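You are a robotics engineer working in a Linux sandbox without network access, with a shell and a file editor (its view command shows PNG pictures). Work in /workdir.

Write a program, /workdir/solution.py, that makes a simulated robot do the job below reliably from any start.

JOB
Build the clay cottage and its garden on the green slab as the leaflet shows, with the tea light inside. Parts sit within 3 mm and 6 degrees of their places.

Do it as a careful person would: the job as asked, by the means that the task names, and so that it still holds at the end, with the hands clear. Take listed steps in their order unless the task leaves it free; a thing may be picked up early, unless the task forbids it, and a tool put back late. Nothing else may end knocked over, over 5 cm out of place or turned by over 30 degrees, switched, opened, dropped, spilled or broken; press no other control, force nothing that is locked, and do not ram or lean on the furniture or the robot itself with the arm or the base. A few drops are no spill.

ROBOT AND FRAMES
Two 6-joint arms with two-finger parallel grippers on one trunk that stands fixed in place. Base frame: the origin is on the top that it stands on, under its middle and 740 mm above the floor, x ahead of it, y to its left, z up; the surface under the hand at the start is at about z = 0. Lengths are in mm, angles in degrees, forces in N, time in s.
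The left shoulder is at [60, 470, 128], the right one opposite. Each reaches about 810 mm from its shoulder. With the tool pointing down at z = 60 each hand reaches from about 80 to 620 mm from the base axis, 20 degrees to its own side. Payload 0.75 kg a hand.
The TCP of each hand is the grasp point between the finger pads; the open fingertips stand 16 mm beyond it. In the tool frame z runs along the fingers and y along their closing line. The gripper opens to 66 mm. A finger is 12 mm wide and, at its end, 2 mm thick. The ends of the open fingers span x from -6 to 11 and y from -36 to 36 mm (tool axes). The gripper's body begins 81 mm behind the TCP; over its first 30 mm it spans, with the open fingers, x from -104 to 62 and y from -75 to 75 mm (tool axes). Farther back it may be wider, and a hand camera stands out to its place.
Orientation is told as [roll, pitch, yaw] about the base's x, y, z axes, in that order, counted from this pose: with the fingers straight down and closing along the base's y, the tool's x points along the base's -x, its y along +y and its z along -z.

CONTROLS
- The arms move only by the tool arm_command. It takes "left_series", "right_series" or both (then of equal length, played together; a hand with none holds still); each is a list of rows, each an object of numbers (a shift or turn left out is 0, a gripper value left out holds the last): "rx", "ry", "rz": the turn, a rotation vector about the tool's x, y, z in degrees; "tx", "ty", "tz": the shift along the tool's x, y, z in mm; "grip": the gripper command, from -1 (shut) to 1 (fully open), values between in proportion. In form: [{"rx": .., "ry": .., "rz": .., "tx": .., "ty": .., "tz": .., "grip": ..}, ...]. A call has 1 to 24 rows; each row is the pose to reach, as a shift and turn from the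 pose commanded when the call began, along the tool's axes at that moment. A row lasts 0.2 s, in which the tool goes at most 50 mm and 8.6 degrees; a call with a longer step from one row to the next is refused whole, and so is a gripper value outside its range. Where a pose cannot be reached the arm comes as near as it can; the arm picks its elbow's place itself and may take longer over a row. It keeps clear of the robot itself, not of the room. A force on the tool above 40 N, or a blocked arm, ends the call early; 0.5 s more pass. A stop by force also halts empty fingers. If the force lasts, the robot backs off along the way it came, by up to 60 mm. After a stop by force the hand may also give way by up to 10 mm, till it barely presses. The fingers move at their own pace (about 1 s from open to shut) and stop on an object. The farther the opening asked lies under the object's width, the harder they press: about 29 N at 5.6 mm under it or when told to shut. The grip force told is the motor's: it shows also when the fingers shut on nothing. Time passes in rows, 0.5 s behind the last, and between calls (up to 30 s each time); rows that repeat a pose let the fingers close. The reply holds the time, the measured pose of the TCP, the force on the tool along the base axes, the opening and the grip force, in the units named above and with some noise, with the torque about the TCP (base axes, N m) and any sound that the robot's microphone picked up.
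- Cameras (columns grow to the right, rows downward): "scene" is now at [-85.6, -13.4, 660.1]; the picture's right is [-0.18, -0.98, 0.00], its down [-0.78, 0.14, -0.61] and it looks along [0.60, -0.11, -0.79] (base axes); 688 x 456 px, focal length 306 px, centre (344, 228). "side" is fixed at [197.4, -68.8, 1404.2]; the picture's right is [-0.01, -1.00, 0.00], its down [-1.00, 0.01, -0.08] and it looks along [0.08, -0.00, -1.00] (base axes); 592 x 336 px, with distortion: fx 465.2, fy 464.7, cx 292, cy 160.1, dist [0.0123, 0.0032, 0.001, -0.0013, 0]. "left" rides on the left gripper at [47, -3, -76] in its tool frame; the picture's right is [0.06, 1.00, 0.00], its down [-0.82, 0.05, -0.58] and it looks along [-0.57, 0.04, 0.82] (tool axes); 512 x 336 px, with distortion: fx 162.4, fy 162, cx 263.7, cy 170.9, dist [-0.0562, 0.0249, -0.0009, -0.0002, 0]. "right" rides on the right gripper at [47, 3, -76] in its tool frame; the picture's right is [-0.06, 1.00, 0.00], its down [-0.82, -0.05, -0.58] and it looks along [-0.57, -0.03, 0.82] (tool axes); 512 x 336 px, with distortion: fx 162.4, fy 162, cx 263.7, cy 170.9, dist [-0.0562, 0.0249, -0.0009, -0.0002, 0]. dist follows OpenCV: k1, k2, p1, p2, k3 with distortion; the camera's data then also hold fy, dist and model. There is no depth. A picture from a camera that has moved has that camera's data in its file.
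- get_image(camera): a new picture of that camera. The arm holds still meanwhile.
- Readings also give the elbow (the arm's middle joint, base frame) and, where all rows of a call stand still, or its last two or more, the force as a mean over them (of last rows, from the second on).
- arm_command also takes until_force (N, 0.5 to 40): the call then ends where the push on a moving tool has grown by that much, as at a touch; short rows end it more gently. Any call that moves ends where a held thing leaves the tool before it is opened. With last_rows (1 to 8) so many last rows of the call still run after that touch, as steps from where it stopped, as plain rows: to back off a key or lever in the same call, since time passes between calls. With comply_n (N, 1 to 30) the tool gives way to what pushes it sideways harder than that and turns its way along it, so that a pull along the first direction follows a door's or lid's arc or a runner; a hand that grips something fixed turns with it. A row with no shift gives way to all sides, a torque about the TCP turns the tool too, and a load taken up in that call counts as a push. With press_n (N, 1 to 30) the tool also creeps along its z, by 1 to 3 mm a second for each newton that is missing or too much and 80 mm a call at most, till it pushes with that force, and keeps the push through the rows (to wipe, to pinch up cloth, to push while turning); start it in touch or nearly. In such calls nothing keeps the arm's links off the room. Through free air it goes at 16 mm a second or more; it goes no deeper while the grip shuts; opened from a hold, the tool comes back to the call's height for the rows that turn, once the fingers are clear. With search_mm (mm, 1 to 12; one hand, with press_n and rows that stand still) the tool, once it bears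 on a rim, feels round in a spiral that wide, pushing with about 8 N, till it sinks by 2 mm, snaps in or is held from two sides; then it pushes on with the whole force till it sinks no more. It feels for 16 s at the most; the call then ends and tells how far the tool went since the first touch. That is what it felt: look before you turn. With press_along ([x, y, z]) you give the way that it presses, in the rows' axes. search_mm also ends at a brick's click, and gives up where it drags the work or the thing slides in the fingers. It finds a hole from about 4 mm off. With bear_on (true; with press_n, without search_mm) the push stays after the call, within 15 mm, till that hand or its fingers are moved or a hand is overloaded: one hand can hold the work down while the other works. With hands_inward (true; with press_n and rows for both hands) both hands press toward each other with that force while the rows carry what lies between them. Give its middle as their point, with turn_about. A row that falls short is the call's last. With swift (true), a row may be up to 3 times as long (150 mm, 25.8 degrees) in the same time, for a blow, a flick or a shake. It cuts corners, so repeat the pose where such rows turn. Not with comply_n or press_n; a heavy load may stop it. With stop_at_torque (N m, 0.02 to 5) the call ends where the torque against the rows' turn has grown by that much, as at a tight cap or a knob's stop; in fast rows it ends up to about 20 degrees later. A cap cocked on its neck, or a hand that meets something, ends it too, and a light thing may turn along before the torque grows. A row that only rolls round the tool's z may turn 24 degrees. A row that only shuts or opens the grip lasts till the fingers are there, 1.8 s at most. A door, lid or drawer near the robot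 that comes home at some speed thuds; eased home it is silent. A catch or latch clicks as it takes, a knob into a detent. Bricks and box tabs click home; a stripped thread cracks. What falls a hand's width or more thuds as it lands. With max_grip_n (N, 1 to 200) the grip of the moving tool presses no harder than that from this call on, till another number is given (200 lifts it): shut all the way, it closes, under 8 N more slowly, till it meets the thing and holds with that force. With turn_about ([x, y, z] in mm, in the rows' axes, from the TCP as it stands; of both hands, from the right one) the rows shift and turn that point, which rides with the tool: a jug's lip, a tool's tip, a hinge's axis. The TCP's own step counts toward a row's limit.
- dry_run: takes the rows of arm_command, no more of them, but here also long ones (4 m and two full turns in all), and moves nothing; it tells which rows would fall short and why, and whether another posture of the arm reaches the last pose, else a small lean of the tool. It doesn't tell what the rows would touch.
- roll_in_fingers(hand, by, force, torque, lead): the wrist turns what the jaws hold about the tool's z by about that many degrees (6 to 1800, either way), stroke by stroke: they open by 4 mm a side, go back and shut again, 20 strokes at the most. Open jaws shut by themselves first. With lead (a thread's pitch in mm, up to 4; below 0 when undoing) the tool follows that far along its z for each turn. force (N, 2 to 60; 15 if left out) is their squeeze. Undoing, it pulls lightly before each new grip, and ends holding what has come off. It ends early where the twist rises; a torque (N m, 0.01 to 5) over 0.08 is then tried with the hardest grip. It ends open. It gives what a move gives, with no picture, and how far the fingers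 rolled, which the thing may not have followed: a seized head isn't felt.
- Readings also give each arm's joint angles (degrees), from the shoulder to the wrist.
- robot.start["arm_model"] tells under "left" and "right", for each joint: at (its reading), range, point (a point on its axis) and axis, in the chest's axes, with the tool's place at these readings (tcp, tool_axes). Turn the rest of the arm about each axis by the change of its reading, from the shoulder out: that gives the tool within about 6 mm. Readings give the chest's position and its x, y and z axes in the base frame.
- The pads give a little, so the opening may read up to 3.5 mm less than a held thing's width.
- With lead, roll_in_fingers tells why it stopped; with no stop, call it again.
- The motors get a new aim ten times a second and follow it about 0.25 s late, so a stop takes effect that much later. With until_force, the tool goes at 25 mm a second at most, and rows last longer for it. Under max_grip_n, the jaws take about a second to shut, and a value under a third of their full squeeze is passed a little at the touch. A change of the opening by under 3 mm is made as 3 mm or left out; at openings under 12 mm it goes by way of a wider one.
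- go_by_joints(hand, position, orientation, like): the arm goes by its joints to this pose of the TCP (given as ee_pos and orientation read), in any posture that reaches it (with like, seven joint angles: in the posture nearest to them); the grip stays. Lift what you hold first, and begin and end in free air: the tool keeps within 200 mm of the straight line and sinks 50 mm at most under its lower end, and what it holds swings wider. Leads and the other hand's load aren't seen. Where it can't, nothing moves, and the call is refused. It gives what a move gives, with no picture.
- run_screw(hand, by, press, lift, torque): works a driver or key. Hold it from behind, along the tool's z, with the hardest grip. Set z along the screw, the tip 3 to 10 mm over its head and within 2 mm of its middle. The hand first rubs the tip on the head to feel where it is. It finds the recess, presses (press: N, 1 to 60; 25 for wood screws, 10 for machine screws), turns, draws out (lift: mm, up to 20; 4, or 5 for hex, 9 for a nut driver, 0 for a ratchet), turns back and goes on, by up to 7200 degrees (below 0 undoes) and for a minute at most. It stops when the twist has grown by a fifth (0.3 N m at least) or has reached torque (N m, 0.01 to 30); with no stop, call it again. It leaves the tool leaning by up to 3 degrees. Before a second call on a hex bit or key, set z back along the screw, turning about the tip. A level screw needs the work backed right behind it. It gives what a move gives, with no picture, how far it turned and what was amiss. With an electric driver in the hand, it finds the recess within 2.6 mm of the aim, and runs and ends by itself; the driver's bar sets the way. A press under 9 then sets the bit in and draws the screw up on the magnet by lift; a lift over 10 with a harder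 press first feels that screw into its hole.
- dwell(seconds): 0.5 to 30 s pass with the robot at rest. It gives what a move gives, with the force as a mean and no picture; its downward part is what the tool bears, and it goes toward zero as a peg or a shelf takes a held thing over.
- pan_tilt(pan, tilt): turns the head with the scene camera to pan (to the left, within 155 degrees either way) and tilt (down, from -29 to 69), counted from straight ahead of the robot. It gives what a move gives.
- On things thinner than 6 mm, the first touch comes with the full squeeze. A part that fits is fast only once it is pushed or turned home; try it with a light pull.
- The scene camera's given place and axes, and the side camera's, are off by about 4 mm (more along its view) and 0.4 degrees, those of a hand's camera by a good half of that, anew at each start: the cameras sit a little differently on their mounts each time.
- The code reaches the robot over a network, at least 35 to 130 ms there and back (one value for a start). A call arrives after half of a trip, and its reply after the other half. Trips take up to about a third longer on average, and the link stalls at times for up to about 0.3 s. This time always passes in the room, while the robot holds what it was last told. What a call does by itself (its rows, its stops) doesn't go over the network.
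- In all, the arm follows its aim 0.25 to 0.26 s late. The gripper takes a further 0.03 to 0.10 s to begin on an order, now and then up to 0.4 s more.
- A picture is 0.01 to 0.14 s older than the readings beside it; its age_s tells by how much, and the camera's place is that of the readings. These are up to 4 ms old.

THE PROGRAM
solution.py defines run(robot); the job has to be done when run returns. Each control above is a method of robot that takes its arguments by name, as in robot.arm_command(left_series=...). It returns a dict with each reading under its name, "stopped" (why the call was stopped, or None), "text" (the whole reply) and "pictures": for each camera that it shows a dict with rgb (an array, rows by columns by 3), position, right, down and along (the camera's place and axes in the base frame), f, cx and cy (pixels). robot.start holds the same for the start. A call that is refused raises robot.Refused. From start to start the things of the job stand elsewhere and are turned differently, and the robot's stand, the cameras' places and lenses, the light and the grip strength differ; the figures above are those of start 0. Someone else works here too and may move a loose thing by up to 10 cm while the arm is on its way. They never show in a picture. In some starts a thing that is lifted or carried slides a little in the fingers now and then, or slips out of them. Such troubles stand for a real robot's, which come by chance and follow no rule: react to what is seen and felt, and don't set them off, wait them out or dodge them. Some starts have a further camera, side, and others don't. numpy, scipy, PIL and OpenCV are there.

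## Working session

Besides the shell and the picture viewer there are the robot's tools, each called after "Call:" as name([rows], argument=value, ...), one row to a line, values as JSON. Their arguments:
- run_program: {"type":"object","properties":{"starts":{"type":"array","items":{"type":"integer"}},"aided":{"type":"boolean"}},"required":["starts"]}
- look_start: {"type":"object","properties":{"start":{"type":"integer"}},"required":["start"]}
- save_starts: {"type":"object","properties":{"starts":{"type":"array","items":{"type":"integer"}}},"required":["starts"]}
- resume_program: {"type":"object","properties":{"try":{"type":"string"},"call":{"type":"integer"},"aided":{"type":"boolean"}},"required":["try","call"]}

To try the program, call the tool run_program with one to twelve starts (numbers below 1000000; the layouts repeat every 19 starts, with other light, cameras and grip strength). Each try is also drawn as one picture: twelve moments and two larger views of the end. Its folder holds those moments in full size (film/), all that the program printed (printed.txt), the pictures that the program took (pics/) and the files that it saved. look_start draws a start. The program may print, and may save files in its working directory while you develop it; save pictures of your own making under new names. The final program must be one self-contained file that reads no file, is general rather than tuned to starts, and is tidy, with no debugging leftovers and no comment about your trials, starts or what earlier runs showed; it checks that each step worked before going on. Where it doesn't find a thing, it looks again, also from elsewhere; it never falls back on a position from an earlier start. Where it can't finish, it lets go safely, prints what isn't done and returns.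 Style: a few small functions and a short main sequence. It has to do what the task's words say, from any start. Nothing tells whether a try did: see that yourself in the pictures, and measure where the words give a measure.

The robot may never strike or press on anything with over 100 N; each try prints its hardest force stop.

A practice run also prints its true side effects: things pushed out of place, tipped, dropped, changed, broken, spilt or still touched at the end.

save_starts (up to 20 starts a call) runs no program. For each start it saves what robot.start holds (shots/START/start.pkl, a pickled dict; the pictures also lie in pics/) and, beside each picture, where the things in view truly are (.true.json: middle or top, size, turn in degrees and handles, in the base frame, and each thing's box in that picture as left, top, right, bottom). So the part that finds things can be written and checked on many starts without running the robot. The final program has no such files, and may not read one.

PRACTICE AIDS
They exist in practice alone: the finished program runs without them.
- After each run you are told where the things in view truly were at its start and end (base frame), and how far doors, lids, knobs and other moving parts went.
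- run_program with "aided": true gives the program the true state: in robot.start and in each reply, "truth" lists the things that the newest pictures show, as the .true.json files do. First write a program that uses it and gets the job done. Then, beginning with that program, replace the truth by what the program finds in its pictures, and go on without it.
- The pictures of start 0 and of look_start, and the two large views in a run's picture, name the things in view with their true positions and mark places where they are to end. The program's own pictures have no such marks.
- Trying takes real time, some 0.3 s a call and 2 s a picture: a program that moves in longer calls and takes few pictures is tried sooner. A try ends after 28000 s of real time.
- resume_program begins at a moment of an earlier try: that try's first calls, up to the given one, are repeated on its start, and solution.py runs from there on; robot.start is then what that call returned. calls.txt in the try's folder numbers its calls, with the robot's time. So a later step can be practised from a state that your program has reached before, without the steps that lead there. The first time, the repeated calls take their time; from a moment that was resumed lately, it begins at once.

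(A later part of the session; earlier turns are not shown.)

```bash
cd /workdir && ls -la && ls runs src shots && cat xlib.py && cat src/a_geom.py
```

```text
total 108
drwxr-xr-x  8 agent agent 4096 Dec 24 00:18 .
drwxr-xr-x 22 root  root  4096 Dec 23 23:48 ..
-rw-r--r--  1 agent agent 7282 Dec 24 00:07 fitlib.py
-rw-r--r--  1 agent agent 4640 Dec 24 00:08 models.py
-rw-r--r--  1 agent agent 1168 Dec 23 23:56 mont.py
drwxr-xr-x  2 agent agent 4096 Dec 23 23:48 pics
-rw-r--r--  1 agent agent 1024 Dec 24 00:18 plot.py
drwxr-xr-x 10 agent agent 4096 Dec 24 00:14 runs
drwxr-xr-x 22 agent agent 4096 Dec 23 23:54 shots
-rw-r--r--  1 agent agent 6111 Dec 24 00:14 solution.py
drwxr-xr-x  2 agent agent 4096 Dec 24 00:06 src
drwxr-xr-x  3 agent agent 4096 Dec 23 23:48 start0
-rw-r--r--  1 agent agent  495 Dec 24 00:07 t1.py
-rw-r--r--  1 agent agent  569 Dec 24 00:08 t2.py
-rw-r--r--  1 agent agent 2010 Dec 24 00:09 t3.py
-rw-r--r--  1 agent agent 1668 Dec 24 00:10 t4.py
-rw-r--r--  1 agent agent  550 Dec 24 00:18 t5.py
-rw-r--r--  1 agent agent 1067 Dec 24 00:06 t_rect.py
drwxr-xr-x  2 agent agent 4096 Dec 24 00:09 v
-rw-r--r--  1 agent agent 1321 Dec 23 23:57 x1.py
-rw-r--r--  1 agent agent 1769 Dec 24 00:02 x2.py
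-rw-r--r--  1 agent agent 1800 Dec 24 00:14 x3.py
-rw-r--r--  1 agent agent 4311 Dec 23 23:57 xlib.py
runs:
002_start1
003_start1
004_start1
005_start1
005_start2
005_start3
006_start1
006_start2

shots:
0
1
10
11
12
13
14
15
16
17
18
19
2
3
4
5
6
7
8
9

src:
a_geom.py
import numpy as np, time, pickle, json
from scipy.spatial.transform import Rotation as Rot
np.set_printoptions(precision=1,suppress=True,linewidth=200)
R0=np.diag([-1.,1,-1])
def ori(r,p,y): return Rot.from_euler('xyz',[r,p,y],degrees=True).as_matrix()@R0
def Rz(a):
    c,s=np.cos(np.radians(a)),np.sin(np.radians(a));return np.array([[c,-s,0],[s,c,0],[0,0,1]])
def Ry(a):
    c,s=np.cos(np.radians(a)),np.sin(np.radians(a));return np.array([[c,0,s],[0,1,0],[-s,0,c]])
def fk(h,q):
    s=1 if h=='right' else -1
    R=Rz(s*q[0])@Ry(q[1]);p=np.array([60,-470*s,128.])+R@[59.55,0,300]
    R=R@Ry(q[2]);p=p+R@[0,0,300]
    R=R@Rz(s*q[3])@Ry(q[4])@Rz(s*q[5])
    return p+R@[0,0,199.77],R
def ik(h,p,R):
    s=1 if h=='right' else -1
    w=np.array(p)-R@[0,0,199.77]-[60,-470*s,128]
    hd=np.degrees(np.arctan2(w[1],w[0]));r=np.hypot(w[0],w[1]);d=np.hypot(r,w[2]);a=np.hypot(59.55,300);b=300
    if d>a+b-4: return None
    up=np.degrees(np.arctan2(r,w[2])-np.arccos((a*a+d*d-b*b)/(2*a*d)))
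    fo=np.degrees(np.arctan2(r,w[2])+np.arccos((b*b+d*d-a*a)/(2*b*d)))
    q2=up-11.227;M=(Rz(hd)@Ry(fo)).T@R
    e=Rot.from_matrix(M).as_euler('ZYZ',degrees=True)
    q=np.array([s*hd,q2,fo-q2,s*e[0],e[1],s*e[2]])
    return q
LO=np.array([-175,-104,2,-175,-105,-175]);HI=np.array([175,70,178,175,126,175])
def reach(h,p,R):
    q=ik(h,p,R)
    return q is not None and (q>LO+2).all() and (q<HI-2).all()
LOG=[]
class Arm:
    def __init__(s,robot,h):
        s.r=robot;s.h=h;st=robot.start;s.o=st
        s.p=np.array(st[h+'_ee_pos']);s.R=ori(*st[h+'_orientation'])
    def send(s,poses,grip=None,**kw):
        for k in range(0,len(poses),24):
            rows=[]
            for p,R in poses[k:k+24]:
                d=s.R.T@(np.array(p,float)-s.p);rv=Rot.from_matrix(s.R.T@R).as_rotvec(degrees=True)
                rows.append(dict(zip(('tx','ty','tz','rx','ry','rz'),map(float,np.r_[d,rv]))))
                if grip is not None: rows[-1]['grip']=float(grip)
            o=s.r.arm_command(**{s.h+'_series':rows},**kw)
            s.p=np.array(p,float);s.R=R;s.o=o
            LOG.append(dict(kind='move',h=s.h,p=s.p,R=s.R,o={k:v for k,v in o.items() if k!='pictures'}))
            extra=[l for l in o['text'].split('\n') if not l.startswith(('t:','left_','right_','chest','head','left joints allow','right joints allow'))]
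            if extra or o['stopped']: print('EXTRA',o['stopped'],extra,[k for k in o if not k.startswith(('left_','right_'))])
        return o
    def go(s,p,R,step=40,hold=1,quiet=False,**kw):
        p=np.array(p,float)
        if not reach(s.h,p,R): print('unreachable',s.h,p,ik(s.h,p,R));return None
        q0=ik(s.h,s.p,s.R);q1=ik(s.h,p,R)
        n=max(1,int(np.ceil(np.linalg.norm(p-s.p)/step)))
        while True:
            Rs=[s.R]+[fk(s.h,q0+(q1-q0)*(i+1)/n)[1] for i in range(n)]
            if max(Rot.from_matrix(a.T@b).magnitude() for a,b in zip(Rs,Rs[1:]))<np.radians(8.2):break
            n+=1
        poses=[(s.p+(p-s.p)*(i+1)/n,Rs[i+1]) for i in range(n)]+[(p,R)]*hold
        for k in range(0,len(poses),18): o=s.send(poses[k:k+18],**kw)
        if not quiet: print(s.h,'cmd',p,'err',np.array(o[s.h+'_ee_pos'])-p,o[s.h+'_orientation'],o[s.h+'_contact_force'],o[s.h+'_gripper_width'],o['t'])
        return o
    def grip(s,w,n=1,**kw):
        o=s.send([(s.p,s.R)]*n,grip=max(-1,min(1,w/33-1)),**kw);print('grip',w,o[s.h+'_gripper_width'],o[s.h+'_gripper_force'],o['t']);return o
    def look(s,target,dist,elev,yaw,off=0,safe=None):
        """camera at dist from target, looking elev degrees from straight down; off: target's angle above the axis in the picture"""
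        R=ori(0,-(elev+off-35),yaw)
        d=Rz(yaw)@[np.sin(np.radians(elev)),0,-np.cos(np.radians(elev))]
        p=np.array(target)-dist*d-R@[47,0,-76]
        if not reach(s.h,p,R): print('unreachable',s.h,p,ik(s.h,p,R));return None
        if safe:
            s.go([*s.p[:2],max(safe,s.p[2])],s.R,hold=0,quiet=True);s.go([*p[:2],max(safe,p[2])],R,hold=0,quiet=True)
        s.go(p,R);return s.snap()
    def snap(s,cam=None):
        o=s.r.get_image(camera=cam or s.h)
        LOG.append(dict(kind='pic',h=s.h,cam=cam or s.h,pic=o['pictures'][cam or s.h],truth=o.get('truth'),o={k:v for k,v in s.o.items() if k!='pictures'}))
        return o
def save(): pickle.dump(LOG,open('log.pkl','wb'))
import itertools

import cv2
import numpy as np
from scipy import ndimage, sparse
from scipy.spatial.transform import Rotation

# ---------------------------------------------------------------- poses (4x4, mm and degrees)

UP = np.array([0.0, 0.0, 1.0])


def shift(x=0.0, y=0.0, z=0.0):
    T = np.eye(4)
    T[:3, 3] = x, y, z
    return T


def turn(x=0.0, y=0.0, z=0.0):
    """The turn by a rotation vector."""
    T = np.eye(4)
    T[:3, :3] = cv2.Rodrigues(np.radians([x, y, z]))[0]
    return T


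def inv(T):
    out = np.eye(4)
    out[:3, :3] = T[:3, :3].T
    out[:3, 3] = -T[:3, :3].T @ T[:3, 3]
    return out


def apply(T, points):
    return np.asarray(points) @ T[:3, :3].T + T[:3, 3]


def unit(v):
    return v / (np.linalg.norm(v, axis=-1, keepdims=True) + 1e-12)


def rotvec(T):
    return Rotation.from_matrix(T[:3, :3]).as_rotvec(degrees=True)


def nudged(T, step):
    """T shifted by step[:3] and turned about its own origin by step[3:], along the outer axes."""
    out = turn(*step[3:]) @ T
    out[:3, 3] = T[:3, 3] + step[:3]
    return out


def gap(A, B):
    """The step that nudges A into B."""
    return np.r_[B[:3, 3] - A[:3, 3], rotvec(B[:3, :3] @ A[:3, :3].T)]


def apart(A, B):
    step = gap(A, B)
    return np.linalg.norm(step[:3]), np.linalg.norm(step[3:])


def lean(T):
    return np.degrees(np.arccos(np.clip(T[2, 2], -1, 1)))


def heading(v):
    return np.degrees(np.arctan2(v[1], v[0]))


# ---------------------------------------------------------------- solids

def rect(x0, x1, y0, y1):
    return [(x0, y0), (x1, y0), (x1, y1), (x0, y1)]


def oval(x, y, rx, ry=None, n=20):
    a = np.arange(n) * 2 * np.pi / n
    grow = 1 + (np.pi / n) ** 2 / 3
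    return list(zip(x + grow * rx * np.cos(a), y + grow * (ry or rx) * np.sin(a)))


def level(loop, z):
    return np.array([(x, y, z) for x, y in loop], float)


def band(low, high, colour):
    n = len(low)
    return [([np.array([low[i], low[(i + 1) % n], high[(i + 1) % n], high[i]])], colour) for i in range(n)]


def loft(rings, colour):
    """The faces (loops, colour) of a solid through anticlockwise rings, given from the bottom up."""
    faces = [([rings[0][::-1]], colour)]
    for low, high in zip(rings, rings[1:]):
        faces += band(low, high, colour)
    return faces + [([rings[-1]], colour)]


def lathe(profile, colour, x=0.0, n=20):
    return loft([level(oval(x, 0, r, n=n), z) for r, z in profile], colour)


def prism(loop, z0, z1, colour, pockets=(), paints=()):
    """An upright prism with pockets (loop, depth) and painted patches (loop, colour) on top."""
    faces = loft([level(loop, z0), level(loop, z1)], colour)
    bottom, top = faces[0][0], faces[-1][0]
    for hole, depth in pockets:
        top.append(level(hole[::-1], z1))
        faces += band(level(hole[::-1], z1 - depth), top[-1], colour)
        if depth < z1 - z0:
            faces.append(([level(hole, z1 - depth)], colour))
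        else:
            bottom.append(level(hole, z0))
    for patch, paint in paints:
        top.append(level(patch[::-1], z1))
        faces.append(([level(patch, z1)], paint))
    return faces


def moved(T, faces):
    return [([apply(T, loop) for loop in loops], colour) for loops, colour in faces]


def panel(outline, thickness, colour, windows=()):
    """A standing plate with its outline in x and z."""
    half = thickness / 2
    return moved(turn(x=90), prism(outline, -half, half, colour, [(w, thickness) for w in windows]))


def mirrored(half):
    """A whole outline from its right half, given from the bottom up."""
    return list(half) + [(-x, z) for x, z in half[::-1] if x]


class Solid:
    """A polyhedron that tells which of its edges show from a place, and what it hides."""

    def __init__(self, faces):
        a = np.vstack([loop for loops, _ in faces for loop in loops])
        b = np.vstack([np.roll(loop, -1, 0) for loops, _ in faces for loop in loops])
        owner = np.repeat(np.arange(len(faces)), [sum(map(len, loops)) for loops, _ in faces])
        self.corners, self.ends, self.owner = a, b, owner
        self.colours = [colour for _, colour in faces]
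        self.sums = sparse.csr_matrix((np.ones(len(a)), (owner, np.arange(len(a)))))
        self.normals = unit(self.sums @ np.cross(a, b))
        first = np.searchsorted(owner, np.arange(len(faces)))
        self.offsets = (self.normals * a[first]).sum(1)
        self.u = unit(np.cross(self.normals, [0.31, 0.57, 0.76]))
        self.v = np.cross(self.normals, self.u)
        self.flat = [(p * axis[owner]).sum(1) for p in (a, b) for axis in (self.u, self.v)]
        self.low, self.high = a.min(0), a.max(0)
        index = {tuple(key): i for i, key in enumerate(np.round(np.c_[a, b], 3) + 0.0)}
        twin = np.array([index.get(tuple(key), -1) for key in np.round(np.c_[b, a], 3) + 0.0])
        edges = np.flatnonzero(twin > np.arange(len(a)))
        counts = np.ceil(np.linalg.norm(b - a, axis=1)[edges] / 8).astype(int)
        self.edge = np.repeat(edges, counts)
        self.share = 1 / np.repeat(counts, counts)
        self.begin = np.concatenate([np.arange(n) / n for n in counts])
        self.sides = np.c_[owner[self.edge], owner[twin[self.edge]]]
        bend = (self.normals[self.sides[:, 0]] * self.normals[self.sides[:, 1]]).sum(1)
        painted = np.array([self.colours[i] != self.colours[j] for i, j in self.sides])
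        self.sharp = (bend < 0.75) | painted

    def hides(self, eye, points):
        """Which of the points lie behind the solid as seen from the eye, all in its own frame."""
        rays = points - eye + 1e-9
        t0, t1 = (self.low - eye) / rays, (self.high - eye) / rays
        stop = 1 - 0.4 / np.linalg.norm(rays, axis=1)
        enter, leave = np.minimum(t0, t1).max(1), np.maximum(t0, t1).min(1)
        near = (enter < np.minimum(leave, stop)) & (leave > 0)
        out = np.zeros(len(points), bool)
        height = self.normals @ eye - self.offsets
        front = np.flatnonzero(height > 0)
        if near.any() and len(front):
            rays = rays[near].T
            t = -height[front, None] / np.minimum(self.normals[front] @ rays, -1e-9)
            u, v = ((axis[front] @ eye)[:, None] + t * (axis[front] @ rays) for axis in (self.u, self.v))
            rim = np.flatnonzero(height[self.owner] > 0)
            face = np.searchsorted(front, self.owner[rim])
            ua, va, ub, vb = (c[rim, None] for c in self.flat)
            v = v[face]
            crossed = ((va > v) != (vb > v)) & (u[face] < ua + (v - va) * ((ub - ua) / (vb - va + 1e-12)))
            inside = np.logical_xor.reduceat(crossed, np.searchsorted(face, np.arange(len(front))))
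            out[near] = (inside & (t < stop[near])).any(0)
        return out
```

```bash
cd /workdir && cat fitlib.py && cat models.py && cat mont.py
```

```text
exec(open('/workdir/src/a_geom.py').read())
import pickle,json
np.set_printoptions(precision=2,suppress=True,linewidth=200)
class View:
    def __init__(s,pic):
        s.pic=pic;s.rgb=pic['rgb']
        s.T=np.eye(4);M=np.c_[pic['right'],pic['down'],pic['along']];u,_,v=np.linalg.svd(M);s.T[:3,:3]=u@v;s.T[:3,3]=pic['position']
        s.T0=s.T.copy()
        s.f=np.array([pic['f'],pic.get('fy',pic['f'])]);s.c=np.array([pic['cx'],pic['cy']])-0.5;s.d=np.array(pic.get('dist',np.zeros(5)))
        s.img=s.rgb.astype(np.float32)
    def px(s,P):
        z=np.maximum(P[:,2],1e-3);x=P[:,0]/z;y=P[:,1]/z;r=np.minimum(x*x+y*y,9);k1,k2,p1,p2,k3=s.d
        g=1+r*(k1+r*(k2+r*k3))
        return np.c_[x*g+2*p1*x*y+p2*(r+2*x*x),y*g+p1*(r+2*y*y)+2*p2*x*y]*s.f+s.c
    def proj(s,P): return s.px(apply(inv(s.T),P))
def samples(v,things,step=2.5):
    out=[]
    for k,(S,T) in enumerate(things):
        eye=apply(inv(T),v.T[:3,3]);front=(S.normals@eye-S.offsets)>0
        f=front[S.sides];i=np.flatnonzero((f[:,0]!=f[:,1])|(S.sharp&f.any(1)))
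        e=S.edge[i];d=S.ends[e]-S.corners[e];a=S.corners[e]+d*S.begin[i,None];b=a+d*S.share[i,None]
        M=inv(v.T)@T;A=apply(M,a);B=apply(M,b);pa,pb=v.px(A),v.px(B)
        h,w=v.rgb.shape[:2];m=(pa+pb)/2
        ok=(A[:,2]>10)&(B[:,2]>10)&(m>-10).all(1)&(m<[w+10,h+10]).all(1)
        L=np.linalg.norm(pb-pa,axis=1)*ok;c=np.r_[0,np.cumsum(L)];t=np.arange(step/2,c[-1],step)
        j=np.searchsorted(c,t)-1;fr=(t-c[j])/L[j]
        P=a[j]+(b[j]-a[j])*fr[:,None];W=apply(T,P);uv=v.proj(W);tg=unit(pb-pa)[j]
        keep=(uv>2).all(1)&(uv<[w-3,h-3]).all(1)
        for S2,T2 in things: keep&=~S2.hides(apply(inv(T2),v.T[:3,3]),apply(inv(T2),W))
        out.append(dict(k=np.full(keep.sum(),k),e=e[j][keep],t=(S.begin[i][j]+S.share[i][j]*fr)[keep],W=W[keep],uv=uv[keep],n=np.c_[-tg[:,1],tg[:,0]][keep]))
    return {k:np.concatenate([o[k] for o in out]) for k in out[0]}
def profile(v,uv,n,L):
    s=np.arange(-L-1,L+1.01,0.5);tg=np.c_[n[:,1],-n[:,0]];pr=0
    for a in (-1,0,1):
        p=(uv[:,None]+s[None,:,None]*n[:,None]+a*tg[:,None]).astype(np.float32)
        pr=pr+cv2.remap(v.img,p[...,0],p[...,1],cv2.INTER_CUBIC,borderMode=cv2.BORDER_REPLICATE)/3
    return s,pr
def match(v,sm,L,sig):
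    s,pr=profile(v,sm['uv'],sm['n'],L)
    g=np.linalg.norm(ndimage.gaussian_filter1d(pr,1.0,axis=1,order=1),axis=2)*2
    pk=(g>=np.roll(g,1,1))&(g>np.roll(g,-1,1))&(g>5);pk[:,:2]=pk[:,-2:]=False
    sc=pk*np.minimum(g,40)*np.exp(-s**2/2/sig**2);j=sc.argmax(1).clip(1,len(s)-2);r=np.arange(len(j))
    a,b,c=g[r,j-1],g[r,j],g[r,j+1];d=s[j]+0.25*(a-c)/np.minimum(a-2*b+c,-1e-6)
    w=(sc[r,j]>0)*np.minimum(b/20,1)
    if hasattr(v,'mask'):
        u=sm['uv'].round().astype(int);w=w*~v.mask[u[:,1],u[:,0]]
    return np.where(w>0,d,0),w
def fingermask(v):
    im=cv2.GaussianBlur(v.rgb,(0,0),1).astype(int)
    m=((im.max(2)<72)&(im.max(2)-im.min(2)<28)).astype(np.uint8)
    m=cv2.morphologyEx(m,cv2.MORPH_OPEN,np.ones((3,3)))
    n,l=cv2.connectedComponents(m);m=np.isin(l,[x for x in np.unique(l[-3]) if x])
    v.mask=cv2.dilate(m.astype(np.uint8),np.ones((9,9)))>0
def coarse(v,things,R=22):
    sm=samples(v,things,3);g=cv2.GaussianBlur(v.img,(0,0),1.5)
    gx=cv2.Sobel(g,-1,1,0)/8;gy=cv2.Sobel(g,-1,0,1)/8
    if hasattr(v,'mask'): gx[v.mask]=0;gy[v.mask]=0
    best=(-1,);h,w=gx.shape[:2]
    for rz in (-4,-2,0,2,4):
      for rx in np.arange(-7,7.1,.7):
        for ry in np.arange(-7,7.1,.7):
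            T=v.T@turn(rx,ry,rz);u=v.px(apply(inv(T),sm['W'][::2])).round().astype(int).clip(0,[w-1,h-1]);n=sm['n'][::2]
            X=gx[u[:,1],u[:,0]];Y=gy[u[:,1],u[:,0]]
            a=np.linalg.norm(X*n[:,:1]+Y*n[:,1:],axis=1);b=np.linalg.norm(X*n[:,1:]-Y*n[:,:1],axis=1)
            sc=np.clip(a-b,0,8).sum()
            if sc>best[0]:best=(sc,T)
    v.T=best[1]
def jac(v,W,n):
    J=np.zeros((len(W),6));p0=v.proj(W)
    for i in range(6):
        d=np.zeros(6);d[i]=1e-3;J[:,i]=((v.px(apply(inv(nudged(v.T,d)),W))-p0)*n).sum(1)/1e-3
    return J
def fitcam(v,things,sigs=(8,6,4,3,2,1.5,1,1)):
    for sig in sigs:
        sm=samples(v,things);d,w=match(v,sm,max(3,2*sig),sig*1.5);J=jac(v,sm['W'],sm['n']);x=np.zeros(6)
        P=np.diag([1/64]*3+[1/16]*3);g=gap(v.T,v.T0)
        for it in range(5):
            r=d-J@x;ww=w/(1+(r/(sig*.5))**2)
            x=np.linalg.solve(J.T@(J*ww[:,None])+P,J.T@(ww*d)+P@g)
        v.T=nudged(v.T,x)
    r=d-J@x
    return len(r),np.median(abs(r[w>0]))
def overlay(v,things,sc=3,step=1.5,box=None):
    sm=samples(v,things,step);im=cv2.resize(v.rgb[...,::-1],None,fx=sc,fy=sc,interpolation=cv2.INTER_CUBIC)
    for u in sm['uv']: cv2.circle(im,tuple(int(round(x)) for x in (u+.5)*sc-.5),1 if sc>=4 else 0,(255,0,255),-1)
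    if box: im=im[box[1]*sc:box[3]*sc,box[0]*sc:box[2]*sc]
    return im[::-1,::-1] if v.rgb.shape[1]==512 else im
def rectify(v,T,x0,x1,y0,y1,sc=8,grid=10):
    X,Y=np.meshgrid(np.arange(x0,x1,1/sc),np.arange(y1,y0,-1/sc))
    p=v.proj(apply(T,np.c_[X.ravel(),Y.ravel(),0*X.ravel()])).reshape(*X.shape,2).astype(np.float32)
    im=cv2.remap(v.rgb[...,::-1].copy(),p[...,0],p[...,1],cv2.INTER_CUBIC)
    for x in np.arange(np.ceil(x0/grid)*grid,x1,grid):
        im[::4,int((x-x0)*sc)]=(255,255,0);cv2.putText(im,'%d'%x,(int((x-x0)*sc)+2,10),0,.35,(255,255,255))
    for y in np.arange(np.floor(y1/grid)*grid,y0,-grid):
        im[int((y1-y)*sc),::4]=(255,255,0);cv2.putText(im,'%d'%y,(1,int((y1-y)*sc)-2),0,.35,(255,255,255))
    return im
def views(run):
    out=[]
    for e in pickle.load(open(f'/workdir/runs/{run}/log.pkl','rb')):
        if e['kind']=='pic':
            v=View(e['pic']);v.e=e;v.cam=e['cam']
            if v.cam!='scene':fingermask(v)
            out.append(v)
    return out
def bundle(V,mk,P,free,sigs=(3,2,1.5,1,1,.7),intr=False,sd=3):
    n=len(free);ni=4 if intr else 0
    for sig in sigs:
        th=mk(P);dth=[mk({**P,k:P[k]+.01}) for k in free]
        N=n+ni+6*len(V);H=np.zeros((N,N));g=np.zeros(N);res=[]
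        for vi,v in enumerate(V):
            sm=samples(v,th,2);d,w=match(v,sm,max(3,2*sig),sig*1.5);J=np.zeros((len(d),n+ni+6));J[:,n+ni:]=jac(v,sm['W'],sm['n'])
            for j,t2 in enumerate(dth):
                W=sm['W'].copy()
                for k,(S,T) in enumerate(t2):
                    m=sm['k']==k;e=sm['e'][m];W[m]=apply(T,S.corners[e]+(S.ends[e]-S.corners[e])*sm['t'][m,None])
                J[:,j]=((v.proj(W)-sm['uv'])*sm['n']).sum(1)/.01
            if intr: J[:,n:n+2]=sm['n'];J[:,n+2:n+4]=sm['n']*(sm['uv']-v.c)/v.f
            ww=w/(1+(d/(sig*.5))**2);idx=np.r_[np.arange(n+ni),n+ni+6*vi+np.arange(6)]
            H[np.ix_(idx,idx)]+=J.T@(J*ww[:,None]);g[idx]+=J.T@(ww*d);res.append(abs(d[w>0]))
            pr=np.array([1/64]*3+[1/16]*3);H[idx[-6:],idx[-6:]]+=pr;g[idx[-6:]]+=pr*gap(v.T,v.T0)
        H[np.arange(n+ni),np.arange(n+ni)]+=1/sd**2
        x=np.linalg.solve(H,g)*1.3
        for j,k in enumerate(free):P[k]+=x[j]
        for vi,v in enumerate(V):
            v.T=nudged(v.T,x[n+ni+6*vi:][:6])
            if intr: v.c=v.c+x[n:n+2];v.f=v.f+x[n+2:n+4]
        print('sig',sig,'median',np.median(np.concatenate(res)).round(3),V[0].c,V[0].f)
    s=np.sqrt(np.diag(np.linalg.inv(H)))*.3
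    print(', '.join(f'{k}={P[k]:.2f}'+(f'(±{s[j]:.1f})' if s[j]>.1 else '') for j,k in enumerate(free)))
from fitlib import *
P=dict(hx=-32.5,hy=17.5,sy=32,sl=57.7,sw=4.7,sd=8,lr=20,ld=4,tx=77.5,ty=35.5,tr=7.7,hr=4.7,
 h1x=87.5,h1y=-18.5,h2x=-5.5,h2y=-66,h3x=-90.5,h3y=-53,fx=56,fy=-57,fd=28,
 s1x=-47,s1y=-36,s2x=-43,s2y=-52.5,s3x=-48,s3y=-67.5,sa=9,sb=6.5,
 n0=38.3,n1=47.7,nz=35,nc=2,nh=4,w0=10,w1=28,wz0=28,wz1=46,d0=-27,d1=-1,dz=48,w2=10,w3=28,
 g0=27.3,g1=36.7,gz=27,ge=52,gt=85,gw=8,gw0=25,gw1=42,dc=4,dh=54.5,dcz=4)
def slab(p):
    hx,hy=p['hx'],p['hy']
    pk=[(rect(hx-p['sl'],hx+p['sl'],hy+s*p['sy']-p['sw'],hy+s*p['sy']+p['sw']),p['sd']) for s in (-1,1)]
    pk+=[(oval(hx,hy,p['lr'],n=32),p['ld']),(oval(p['tx'],p['ty'],p['tr']),p.get('td',16))]
    pk+=[(oval(x,y,p['hr'],n=16),p.get('hd',14)) for x,y in [(p[f'h{i}x'],p[f'h{i}y']) for i in (1,2,3)]+[(p['fx']+s*p['fd'],p['fy']) for s in (-1,1)]]
    return prism(rect(-112.5,112.5,-82.5,82.5),-20,0,'g',pk,[(oval(p[f's{i}x'],p[f's{i}y'],p['sa'],p['sb']),'w') for i in (1,2,3)])
def walltop(p):
    return mirrored([(57,0),(57,62),(p['n1']+p['nc'],62),(p['n1'],62-p['nh']),(p['n1'],p['nz']),(p['n0'],p['nz']),(p['n0'],62-p['nh']),(p['n0']-p['nc'],62)])
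def back(p): return panel(walltop(p),8,'c',[rect(p['w0'],p['w1'],p['wz0'],p['wz1']),rect(-p['w1'],-p['w0'],p['wz0'],p['wz1'])])
def front(p): return panel(walltop(p)+[(p['d0'],0),(p['d0'],p['dz']),(p['d1'],p['dz']),(p['d1'],0)],8,'c',[rect(p['w2'],p['w3'],p['wz0'],p['wz1'])])
def gable(p): return panel(mirrored([(p['g0'],0),(p['g0'],p['gz']),(p['g1'],p['gz']),(p['g1'],0),(46,0),(46,p['ge']),(0,p['gt'])]),8,'c',[rect(-p['gw'],p['gw'],p['gw0'],p['gw1'])])
def door(p): return panel(mirrored([(12,0),(12,p['dh']-p['dcz']),(12-p['dc'],p['dh'])]),8,'b')
def rack(p): return prism(rect(-70,70,-140,140),-18,0,'y')
def at(x,y,z,yaw=-90): return shift(x,y,z)@turn(z=yaw)
def left_things(p):
    return [(Solid(f(p)),T) for f,T in ((slab,at(361,0,29)),(rack,at(371,230,27)),(back,at(476,230,15)),(front,at(421,230,15)),(gable,at(366,230,15)),(gable,at(311,230,15)),(door,at(256,230,15)))]
P.update(hx=-30,hy=18,sy=32,sl=57.4,sw=4.4,sd=10,lr=19.5,ld=6,tx=78,ty=35,tr=7.3,hr=4.4,h1x=88,h1y=-18,h2x=-3,h2y=-67,h3x=-88,h3y=-55,fx=58,fy=-58,fd=28,s1x=-44,s1y=-37,s2x=-39,s2y=-53,s3x=-45,s3y=-69,sa=10,sb=6,n0=38.3,n1=47.7,nz=41,nc=2.4,nh=5,w0=10,w1=26,wz0=31.3,wz1=47.4,d0=-27.3,d1=-.7,dz=51.4,w2=11,w3=27,g0=27.3,g1=36.7,gz=31,ge=48.2,gt=85,gw=8,gw0=28.2,gw1=44.3,dc=3,dh=54.5,dcz=4.5,td=16,hd=14)
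P.update(rl=56.5,rw=10,rh=64,rk=46,re=54,rez=5,ri=50,rv=40,ox=30,ow=6.4,od=12,cb=12,cp=6,cr=4,tk=48,tp=4,tt=2,ttz=58,
 c0=17,c1=22,cz1=7,c2=23,cz2=15,c3=22.5,cz3=26,c4=15,cz4=38,c5=5,
 fw=4,ft=3,fs=37,fp=1,fb=14,f1=17,f2=22,f3=28,f4=33,fr=2,
 m0=2,mz0=4,ms=4,mz1=23,m1=10.5,m2=11.5,mz2=27,m3=9.5,mz3=33,m4=4,mz4=36.5,
 lh=17,lc=1.2,fl0=2,fl1=3.6,flz=24,fl2=.8)
for k,v in dict(cx=498,cy=-341,cyaw=131,ax=194,ay=-287,bx=231,by=-189,lx=111,ly=-113,rx=456,ry=-210).items(): P['_'+k]=v
def roof(p):
    L=p['rl']
    out=mirrored([(0,p['rv']),(p['ri'],0),(p['re'],p['rez']),(p['rw'],p['rk'])])
    f=moved(turn(z=90),panel(out,2*L,'r'))
    return f+prism(rect(-L,L,-p['rw'],p['rw']),p['rk']-.01,p['rh'],'r',[(rect(p['ox']-p['ow'],p['ox']+p['ow'],-p['ow'],p['ow']),p['od'])])
def chimney(p):
    c=p['cp'];return prism(rect(-c,c,-c,c),0,p['cb']+1,'n')+prism(rect(-10,10,-10,10),p['cb'],32,'n',[(oval(0,0,p['cr'],n=12),8)])
def trunk(p): return lathe([(7,0),(7,p['tk']),(p['tp'],p['tk']+.01),(p['tp'],p['ttz']),(p['tt'],62)],'n')
def crown(p): return lathe([(p['c0'],0)]+[(p[f'c{i}'],p[f'cz{i}']) for i in (1,2,3,4)]+[(p['c5'],42)],'g',n=28)
def fence(p):
    f=[]
    for x in (-28,-14,0,14,28):
        f+=moved(shift(x),panel(mirrored([(p['fw'],p['fb']),(p['fw'],p['fs']),(p['fp'],42)]),2*p['ft'],'w'))
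    for a,b in (('f1','f2'),('f3','f4')): f+=panel(rect(-27,27,p[a],p[b]),2*p['fr'],'w')
    return f
def toad(p): return lathe([(p['m0'],0),(p['ms'],p['mz0']),(p['ms'],p['mz1']+1)],'w')+lathe([(p[f'm{i}'],p[f'mz{i}']) for i in (1,2,3,4)],'r')
def light(p): return lathe([(19,0),(19,p['lh']-p['lc']),(19-p['lc'],p['lh'])],'w',n=32)+lathe([(p['fl0'],p['lh']-.5),(p['fl1'],p['flz']),(p['fl2'],34)],'o',n=12)
def block(p): return prism(rect(-55,55,-115,115),-18,0,'y',[(oval(x,y,4.5,n=16),12) for x,y in ((0,-35),(-28,-85),(28,-85))]+[(rect(-36.5,-23.5,78.5,91.5),12)])
def right_things(p):
    return [(Solid(f(p)),T) for f,T in ((slab,at(361,0,29)),(block,at(361,-355,27)),(roof,at(p['_rx'],p['_ry'],9)),(chimney,at(p['_cx'],p['_cy'],9,p['_cyaw'])),(trunk,at(446,-385,13)),(crown,at(341,-200,9)),(fence,at(381,-355,15)),(toad,at(p['_ax'],p['_ay'],0)),(toad,at(p['_bx'],p['_by'],9)),(toad,at(183,-382,0)),(light,at(p['_lx'],p['_ly'],0)))]
import sys,cv2,numpy as np
def mont(files,out,cols=3,scale=1.0,rot=False,crop=None):
    ims=[]
    for f in files:
        im=cv2.imread(f) if isinstance(f,str) else f
        if crop: im=im[crop[1]:crop[3],crop[0]:crop[2]]
        if rot: im=im[::-1,::-1]
        im=cv2.resize(im,None,fx=scale,fy=scale,interpolation=cv2.INTER_CUBIC if scale>=1 else cv2.INTER_AREA)
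        if isinstance(f,str): cv2.putText(im,f.split('/')[-1][:-4],(3,14),0,0.5,(0,255,255),1)
        ims.append(im)
    h=max(i.shape[0] for i in ims);w=max(i.shape[1] for i in ims)
    ims=[cv2.copyMakeBorder(i,0,h-i.shape[0],0,w-i.shape[1],0) for i in ims]
    cols=min(cols,len(ims))
    while len(ims)%cols: ims.append(ims[0]*0)
    cv2.imwrite(out,np.vstack([np.hstack(ims[i:i+cols]) for i in range(0,len(ims),cols)]))
if __name__=='__main__':
    import argparse
    a=argparse.ArgumentParser();a.add_argument('files',nargs='+');a.add_argument('-o',default='v/m.png');a.add_argument('-c',type=int,default=3);a.add_argument('-s',type=float,default=1);a.add_argument('-r',action='store_true');a.add_argument('--crop',type=int,nargs=4)
    a=a.parse_args();mont(a.files,a.o,a.c,a.s,a.r,a.crop)
```

View /workdir/start0/pics/000_scene.png

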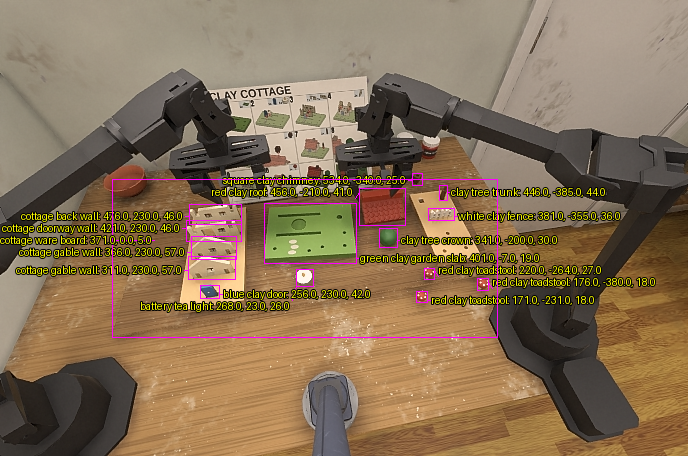

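```bash
cd /workdir && cat x3.py && ls runs/006_start1/pics runs/006_start1 && ls v && cat shots/0/pics/*scene.true.json | head -c 1800
```

```text
def main(robot):
    A={h:Arm(robot,h) for h in ('left','right')}
    LOG.append(dict(kind='start',o={k:v for k,v in robot.start.items() if k!='pictures'}))
    A['left'].go([370,110,170],ori(0,-15,-50));A['right'].go([300,-200,170],ori(0,-10,50))
    q0={h:ik(h,a.p,a.R) for h,a in A.items()}
    def both(dqs,tag):
        kw={}
        for h,a in A.items():
            rows=[]
            for dq in dqs:
                p,R=fk(h,q0[h]+dq)
                d=a.R.T@(p-a.p);rv=Rot.from_matrix(a.R.T@R).as_rotvec(degrees=True)
                rows.append(dict(zip(('tx','ty','tz','rx','ry','rz'),map(float,np.r_[d,rv]))))
            a.p,a.R=p,R;kw[h+'_series']=rows
        o=robot.arm_command(**kw)
        LOG.append(dict(kind='q',tag=tag,q={h:q0[h]+dqs[-1] for h in A},o={k:v for k,v in o.items() if k!='pictures'}))
    sc=np.array([.4,1.5,1,.8,.8,1.]);rng=np.random.default_rng(0)
    t=time.time()
    both([-1.5*sc],'init')
    for k in list(np.arange(-1.4,1.01,.1))+list(np.arange(.9,-1.51,-.1)): both([k*sc],'stair')
    for i in range(30): both([rng.normal(size=6)*sc*1.2],'rand')
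    L,R=A['left'],A['right']
    for a,p in ((L,[330,60,90]),(R,[330,-60,90])):
        back=(a.p,a.R)
        a.go(p,ori(0,25,-60 if a is L else 60),quiet=True)
        for w in (66,50,35,20,8,0): a.send([(a.p,a.R)],grip=w/33-1);a.snap()
        a.grip(66);a.go(*back,quiet=True)
    L.go([280,200,200],ori(0,-55,-90),quiet=True)
    for y in (90,45,0,-45,-90):
        R.go([280,-60,120],ori(0,0,y),quiet=True)
        L.look([280,-60,160],235,80,-90,off=22)
        if y in(90,0):
            L.look([280,-60,130],150,90,-90,off=25)
            L.look([280,-60,160],235,80,-90,off=22)
        R.snap('scene')
    print(t,time.time()-t)
    save()

def run(robot):
    try: main(robot)
    finally: save()
runs/006_start1:
calls.txt
film
film.png
log.pkl
pics
printed.txt
solution.py

runs/006_start1/pics:
000_left.json
000_left.png
000_right.json
000_right.png
000_scene.json
000_scene.png
000_side.json
000_side.png
099_left.json
099_left.png
101_left.json
101_left.png
103_left.json
103_left.png
105_left.json
105_left.png
108_left.json
108_left.png
110_left.json
110_left.png
116_right.json
116_right.png
118_right.json
118_right.png
120_right.json
120_right.png
122_right.json
122_right.png
125_right.json
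125_right.png
127_right.json
127_right.png
135_left.json
135_left.png
137_left.json
137_left.png
139_left.json
139_left.png
140_scene.json
140_scene.png
143_left.json
143_left.png
144_scene.json
144_scene.png
147_left.json
147_left.png
149_left.json
149_left.png
152_left.json
152_left.png
153_scene.json
153_scene.png
156_left.json
156_left.png
157_scene.json
157_scene.png
160_left.json
160_left.png
161_scene.json
161_scene.png
a.png
b.png
c.png
left.pkl
left2.pkl
m.png
right.pkl
sc0.png
sc12.png
sc18.png
sc6.png
{"time_s": 0.0, "things": [{"name": "green clay garden slab", "centre": [401.0, -7.0, 19.0], "size": [225.0, 165.0, 20.0], "yaw": -96.0, "tilt": 0, "foot_top_z": [9.0, 29.0], "box": [264, 203, 356, 263]}, {"name": "battery tea light", "centre": [268.0, 23.0, 26.0], "size": [38.0, 38.0, 34.0], "yaw": -106.0, "tilt": 0, "foot_top_z": [9.0, 43.0], "box": [296, 269, 313, 286]}, {"name": "cottage back wall", "centre": [476.0, 230.0, 46.0], "size": [114.0, 8.0, 62.0], "yaw": -90.0, "tilt": 0, "foot_top_z": [15.0, 77.0], "box": [189, 204, 241, 224]}, {"name": "cottage doorway wall", "centre": [421.0, 230.0, 46.0], "size": [114.0, 8.0, 62.0], "yaw": -90.0, "tilt": 0, "foot_top_z": [15.0, 77.0], "box": [186, 220, 241, 241]}, {"name": "blue clay door", "centre": [256.0, 230.0, 42.0], "size": [24.0, 8.0, 54.0], "yaw": -90.0, "tilt": 0, "foot_top_z": [15.0, 70.0], "box": [200, 285, 219, 298]}, {"name": "cottage gable wall", "centre": [366.0, 230.0, 57.0], "size": [92.0, 8.0, 85.0], "yaw": -90.0, "tilt": 0, "foot_top_z": [15.0, 100.0], "box": [191, 236, 236, 259]}, {"name": "cottage gable wall", "centre": [311.0, 230.0, 57.0], "size": [92.0, 8.0, 85.0], "yaw": -90.0, "tilt": 0, "foot_top_z": [15.0, 100.0], "box": [188, 256, 235, 279]}, {"name": "red clay roof", "centre": [456.0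, -210.0, 41.0], "size": [113.0, 108.0, 64.0], "yaw": -90.0, "tilt": 0, "foot_top_z": [9.0, 73.0], "box": [359, 188, 405, 225]}, {"name": "square clay chimney", "centre": [534.0, -340.0, 25.0], "size": [20.0, 20.0, 32.0], "yaw": 136.0, "tilt": 0, "foot_top_z": [9.0, 41.0], "box": [412, 173, 422, 185]}, {"name": "clay tree trunk", "centre": [446.0, -385.0, 44.0], "size": [14.0, 14.0, 62.0], "yaw": -90.0, "tilt": 0, "foot_top_z": [13.0, 75.0], "box": [439, 185, 447, 200]}, {"name": "clay tree crown", "centre": [
```

```bash
cd /workdir && python mont.py runs/006_start1/pics/{116,118,120,122,125,127}_right.png -c 3 -r -o v/a.png && python mont.py runs/006_start1/pics/{135,137,143,147,149,156}_left.png -c 3 -r -o v/b.png
```

```text
(no output)
```

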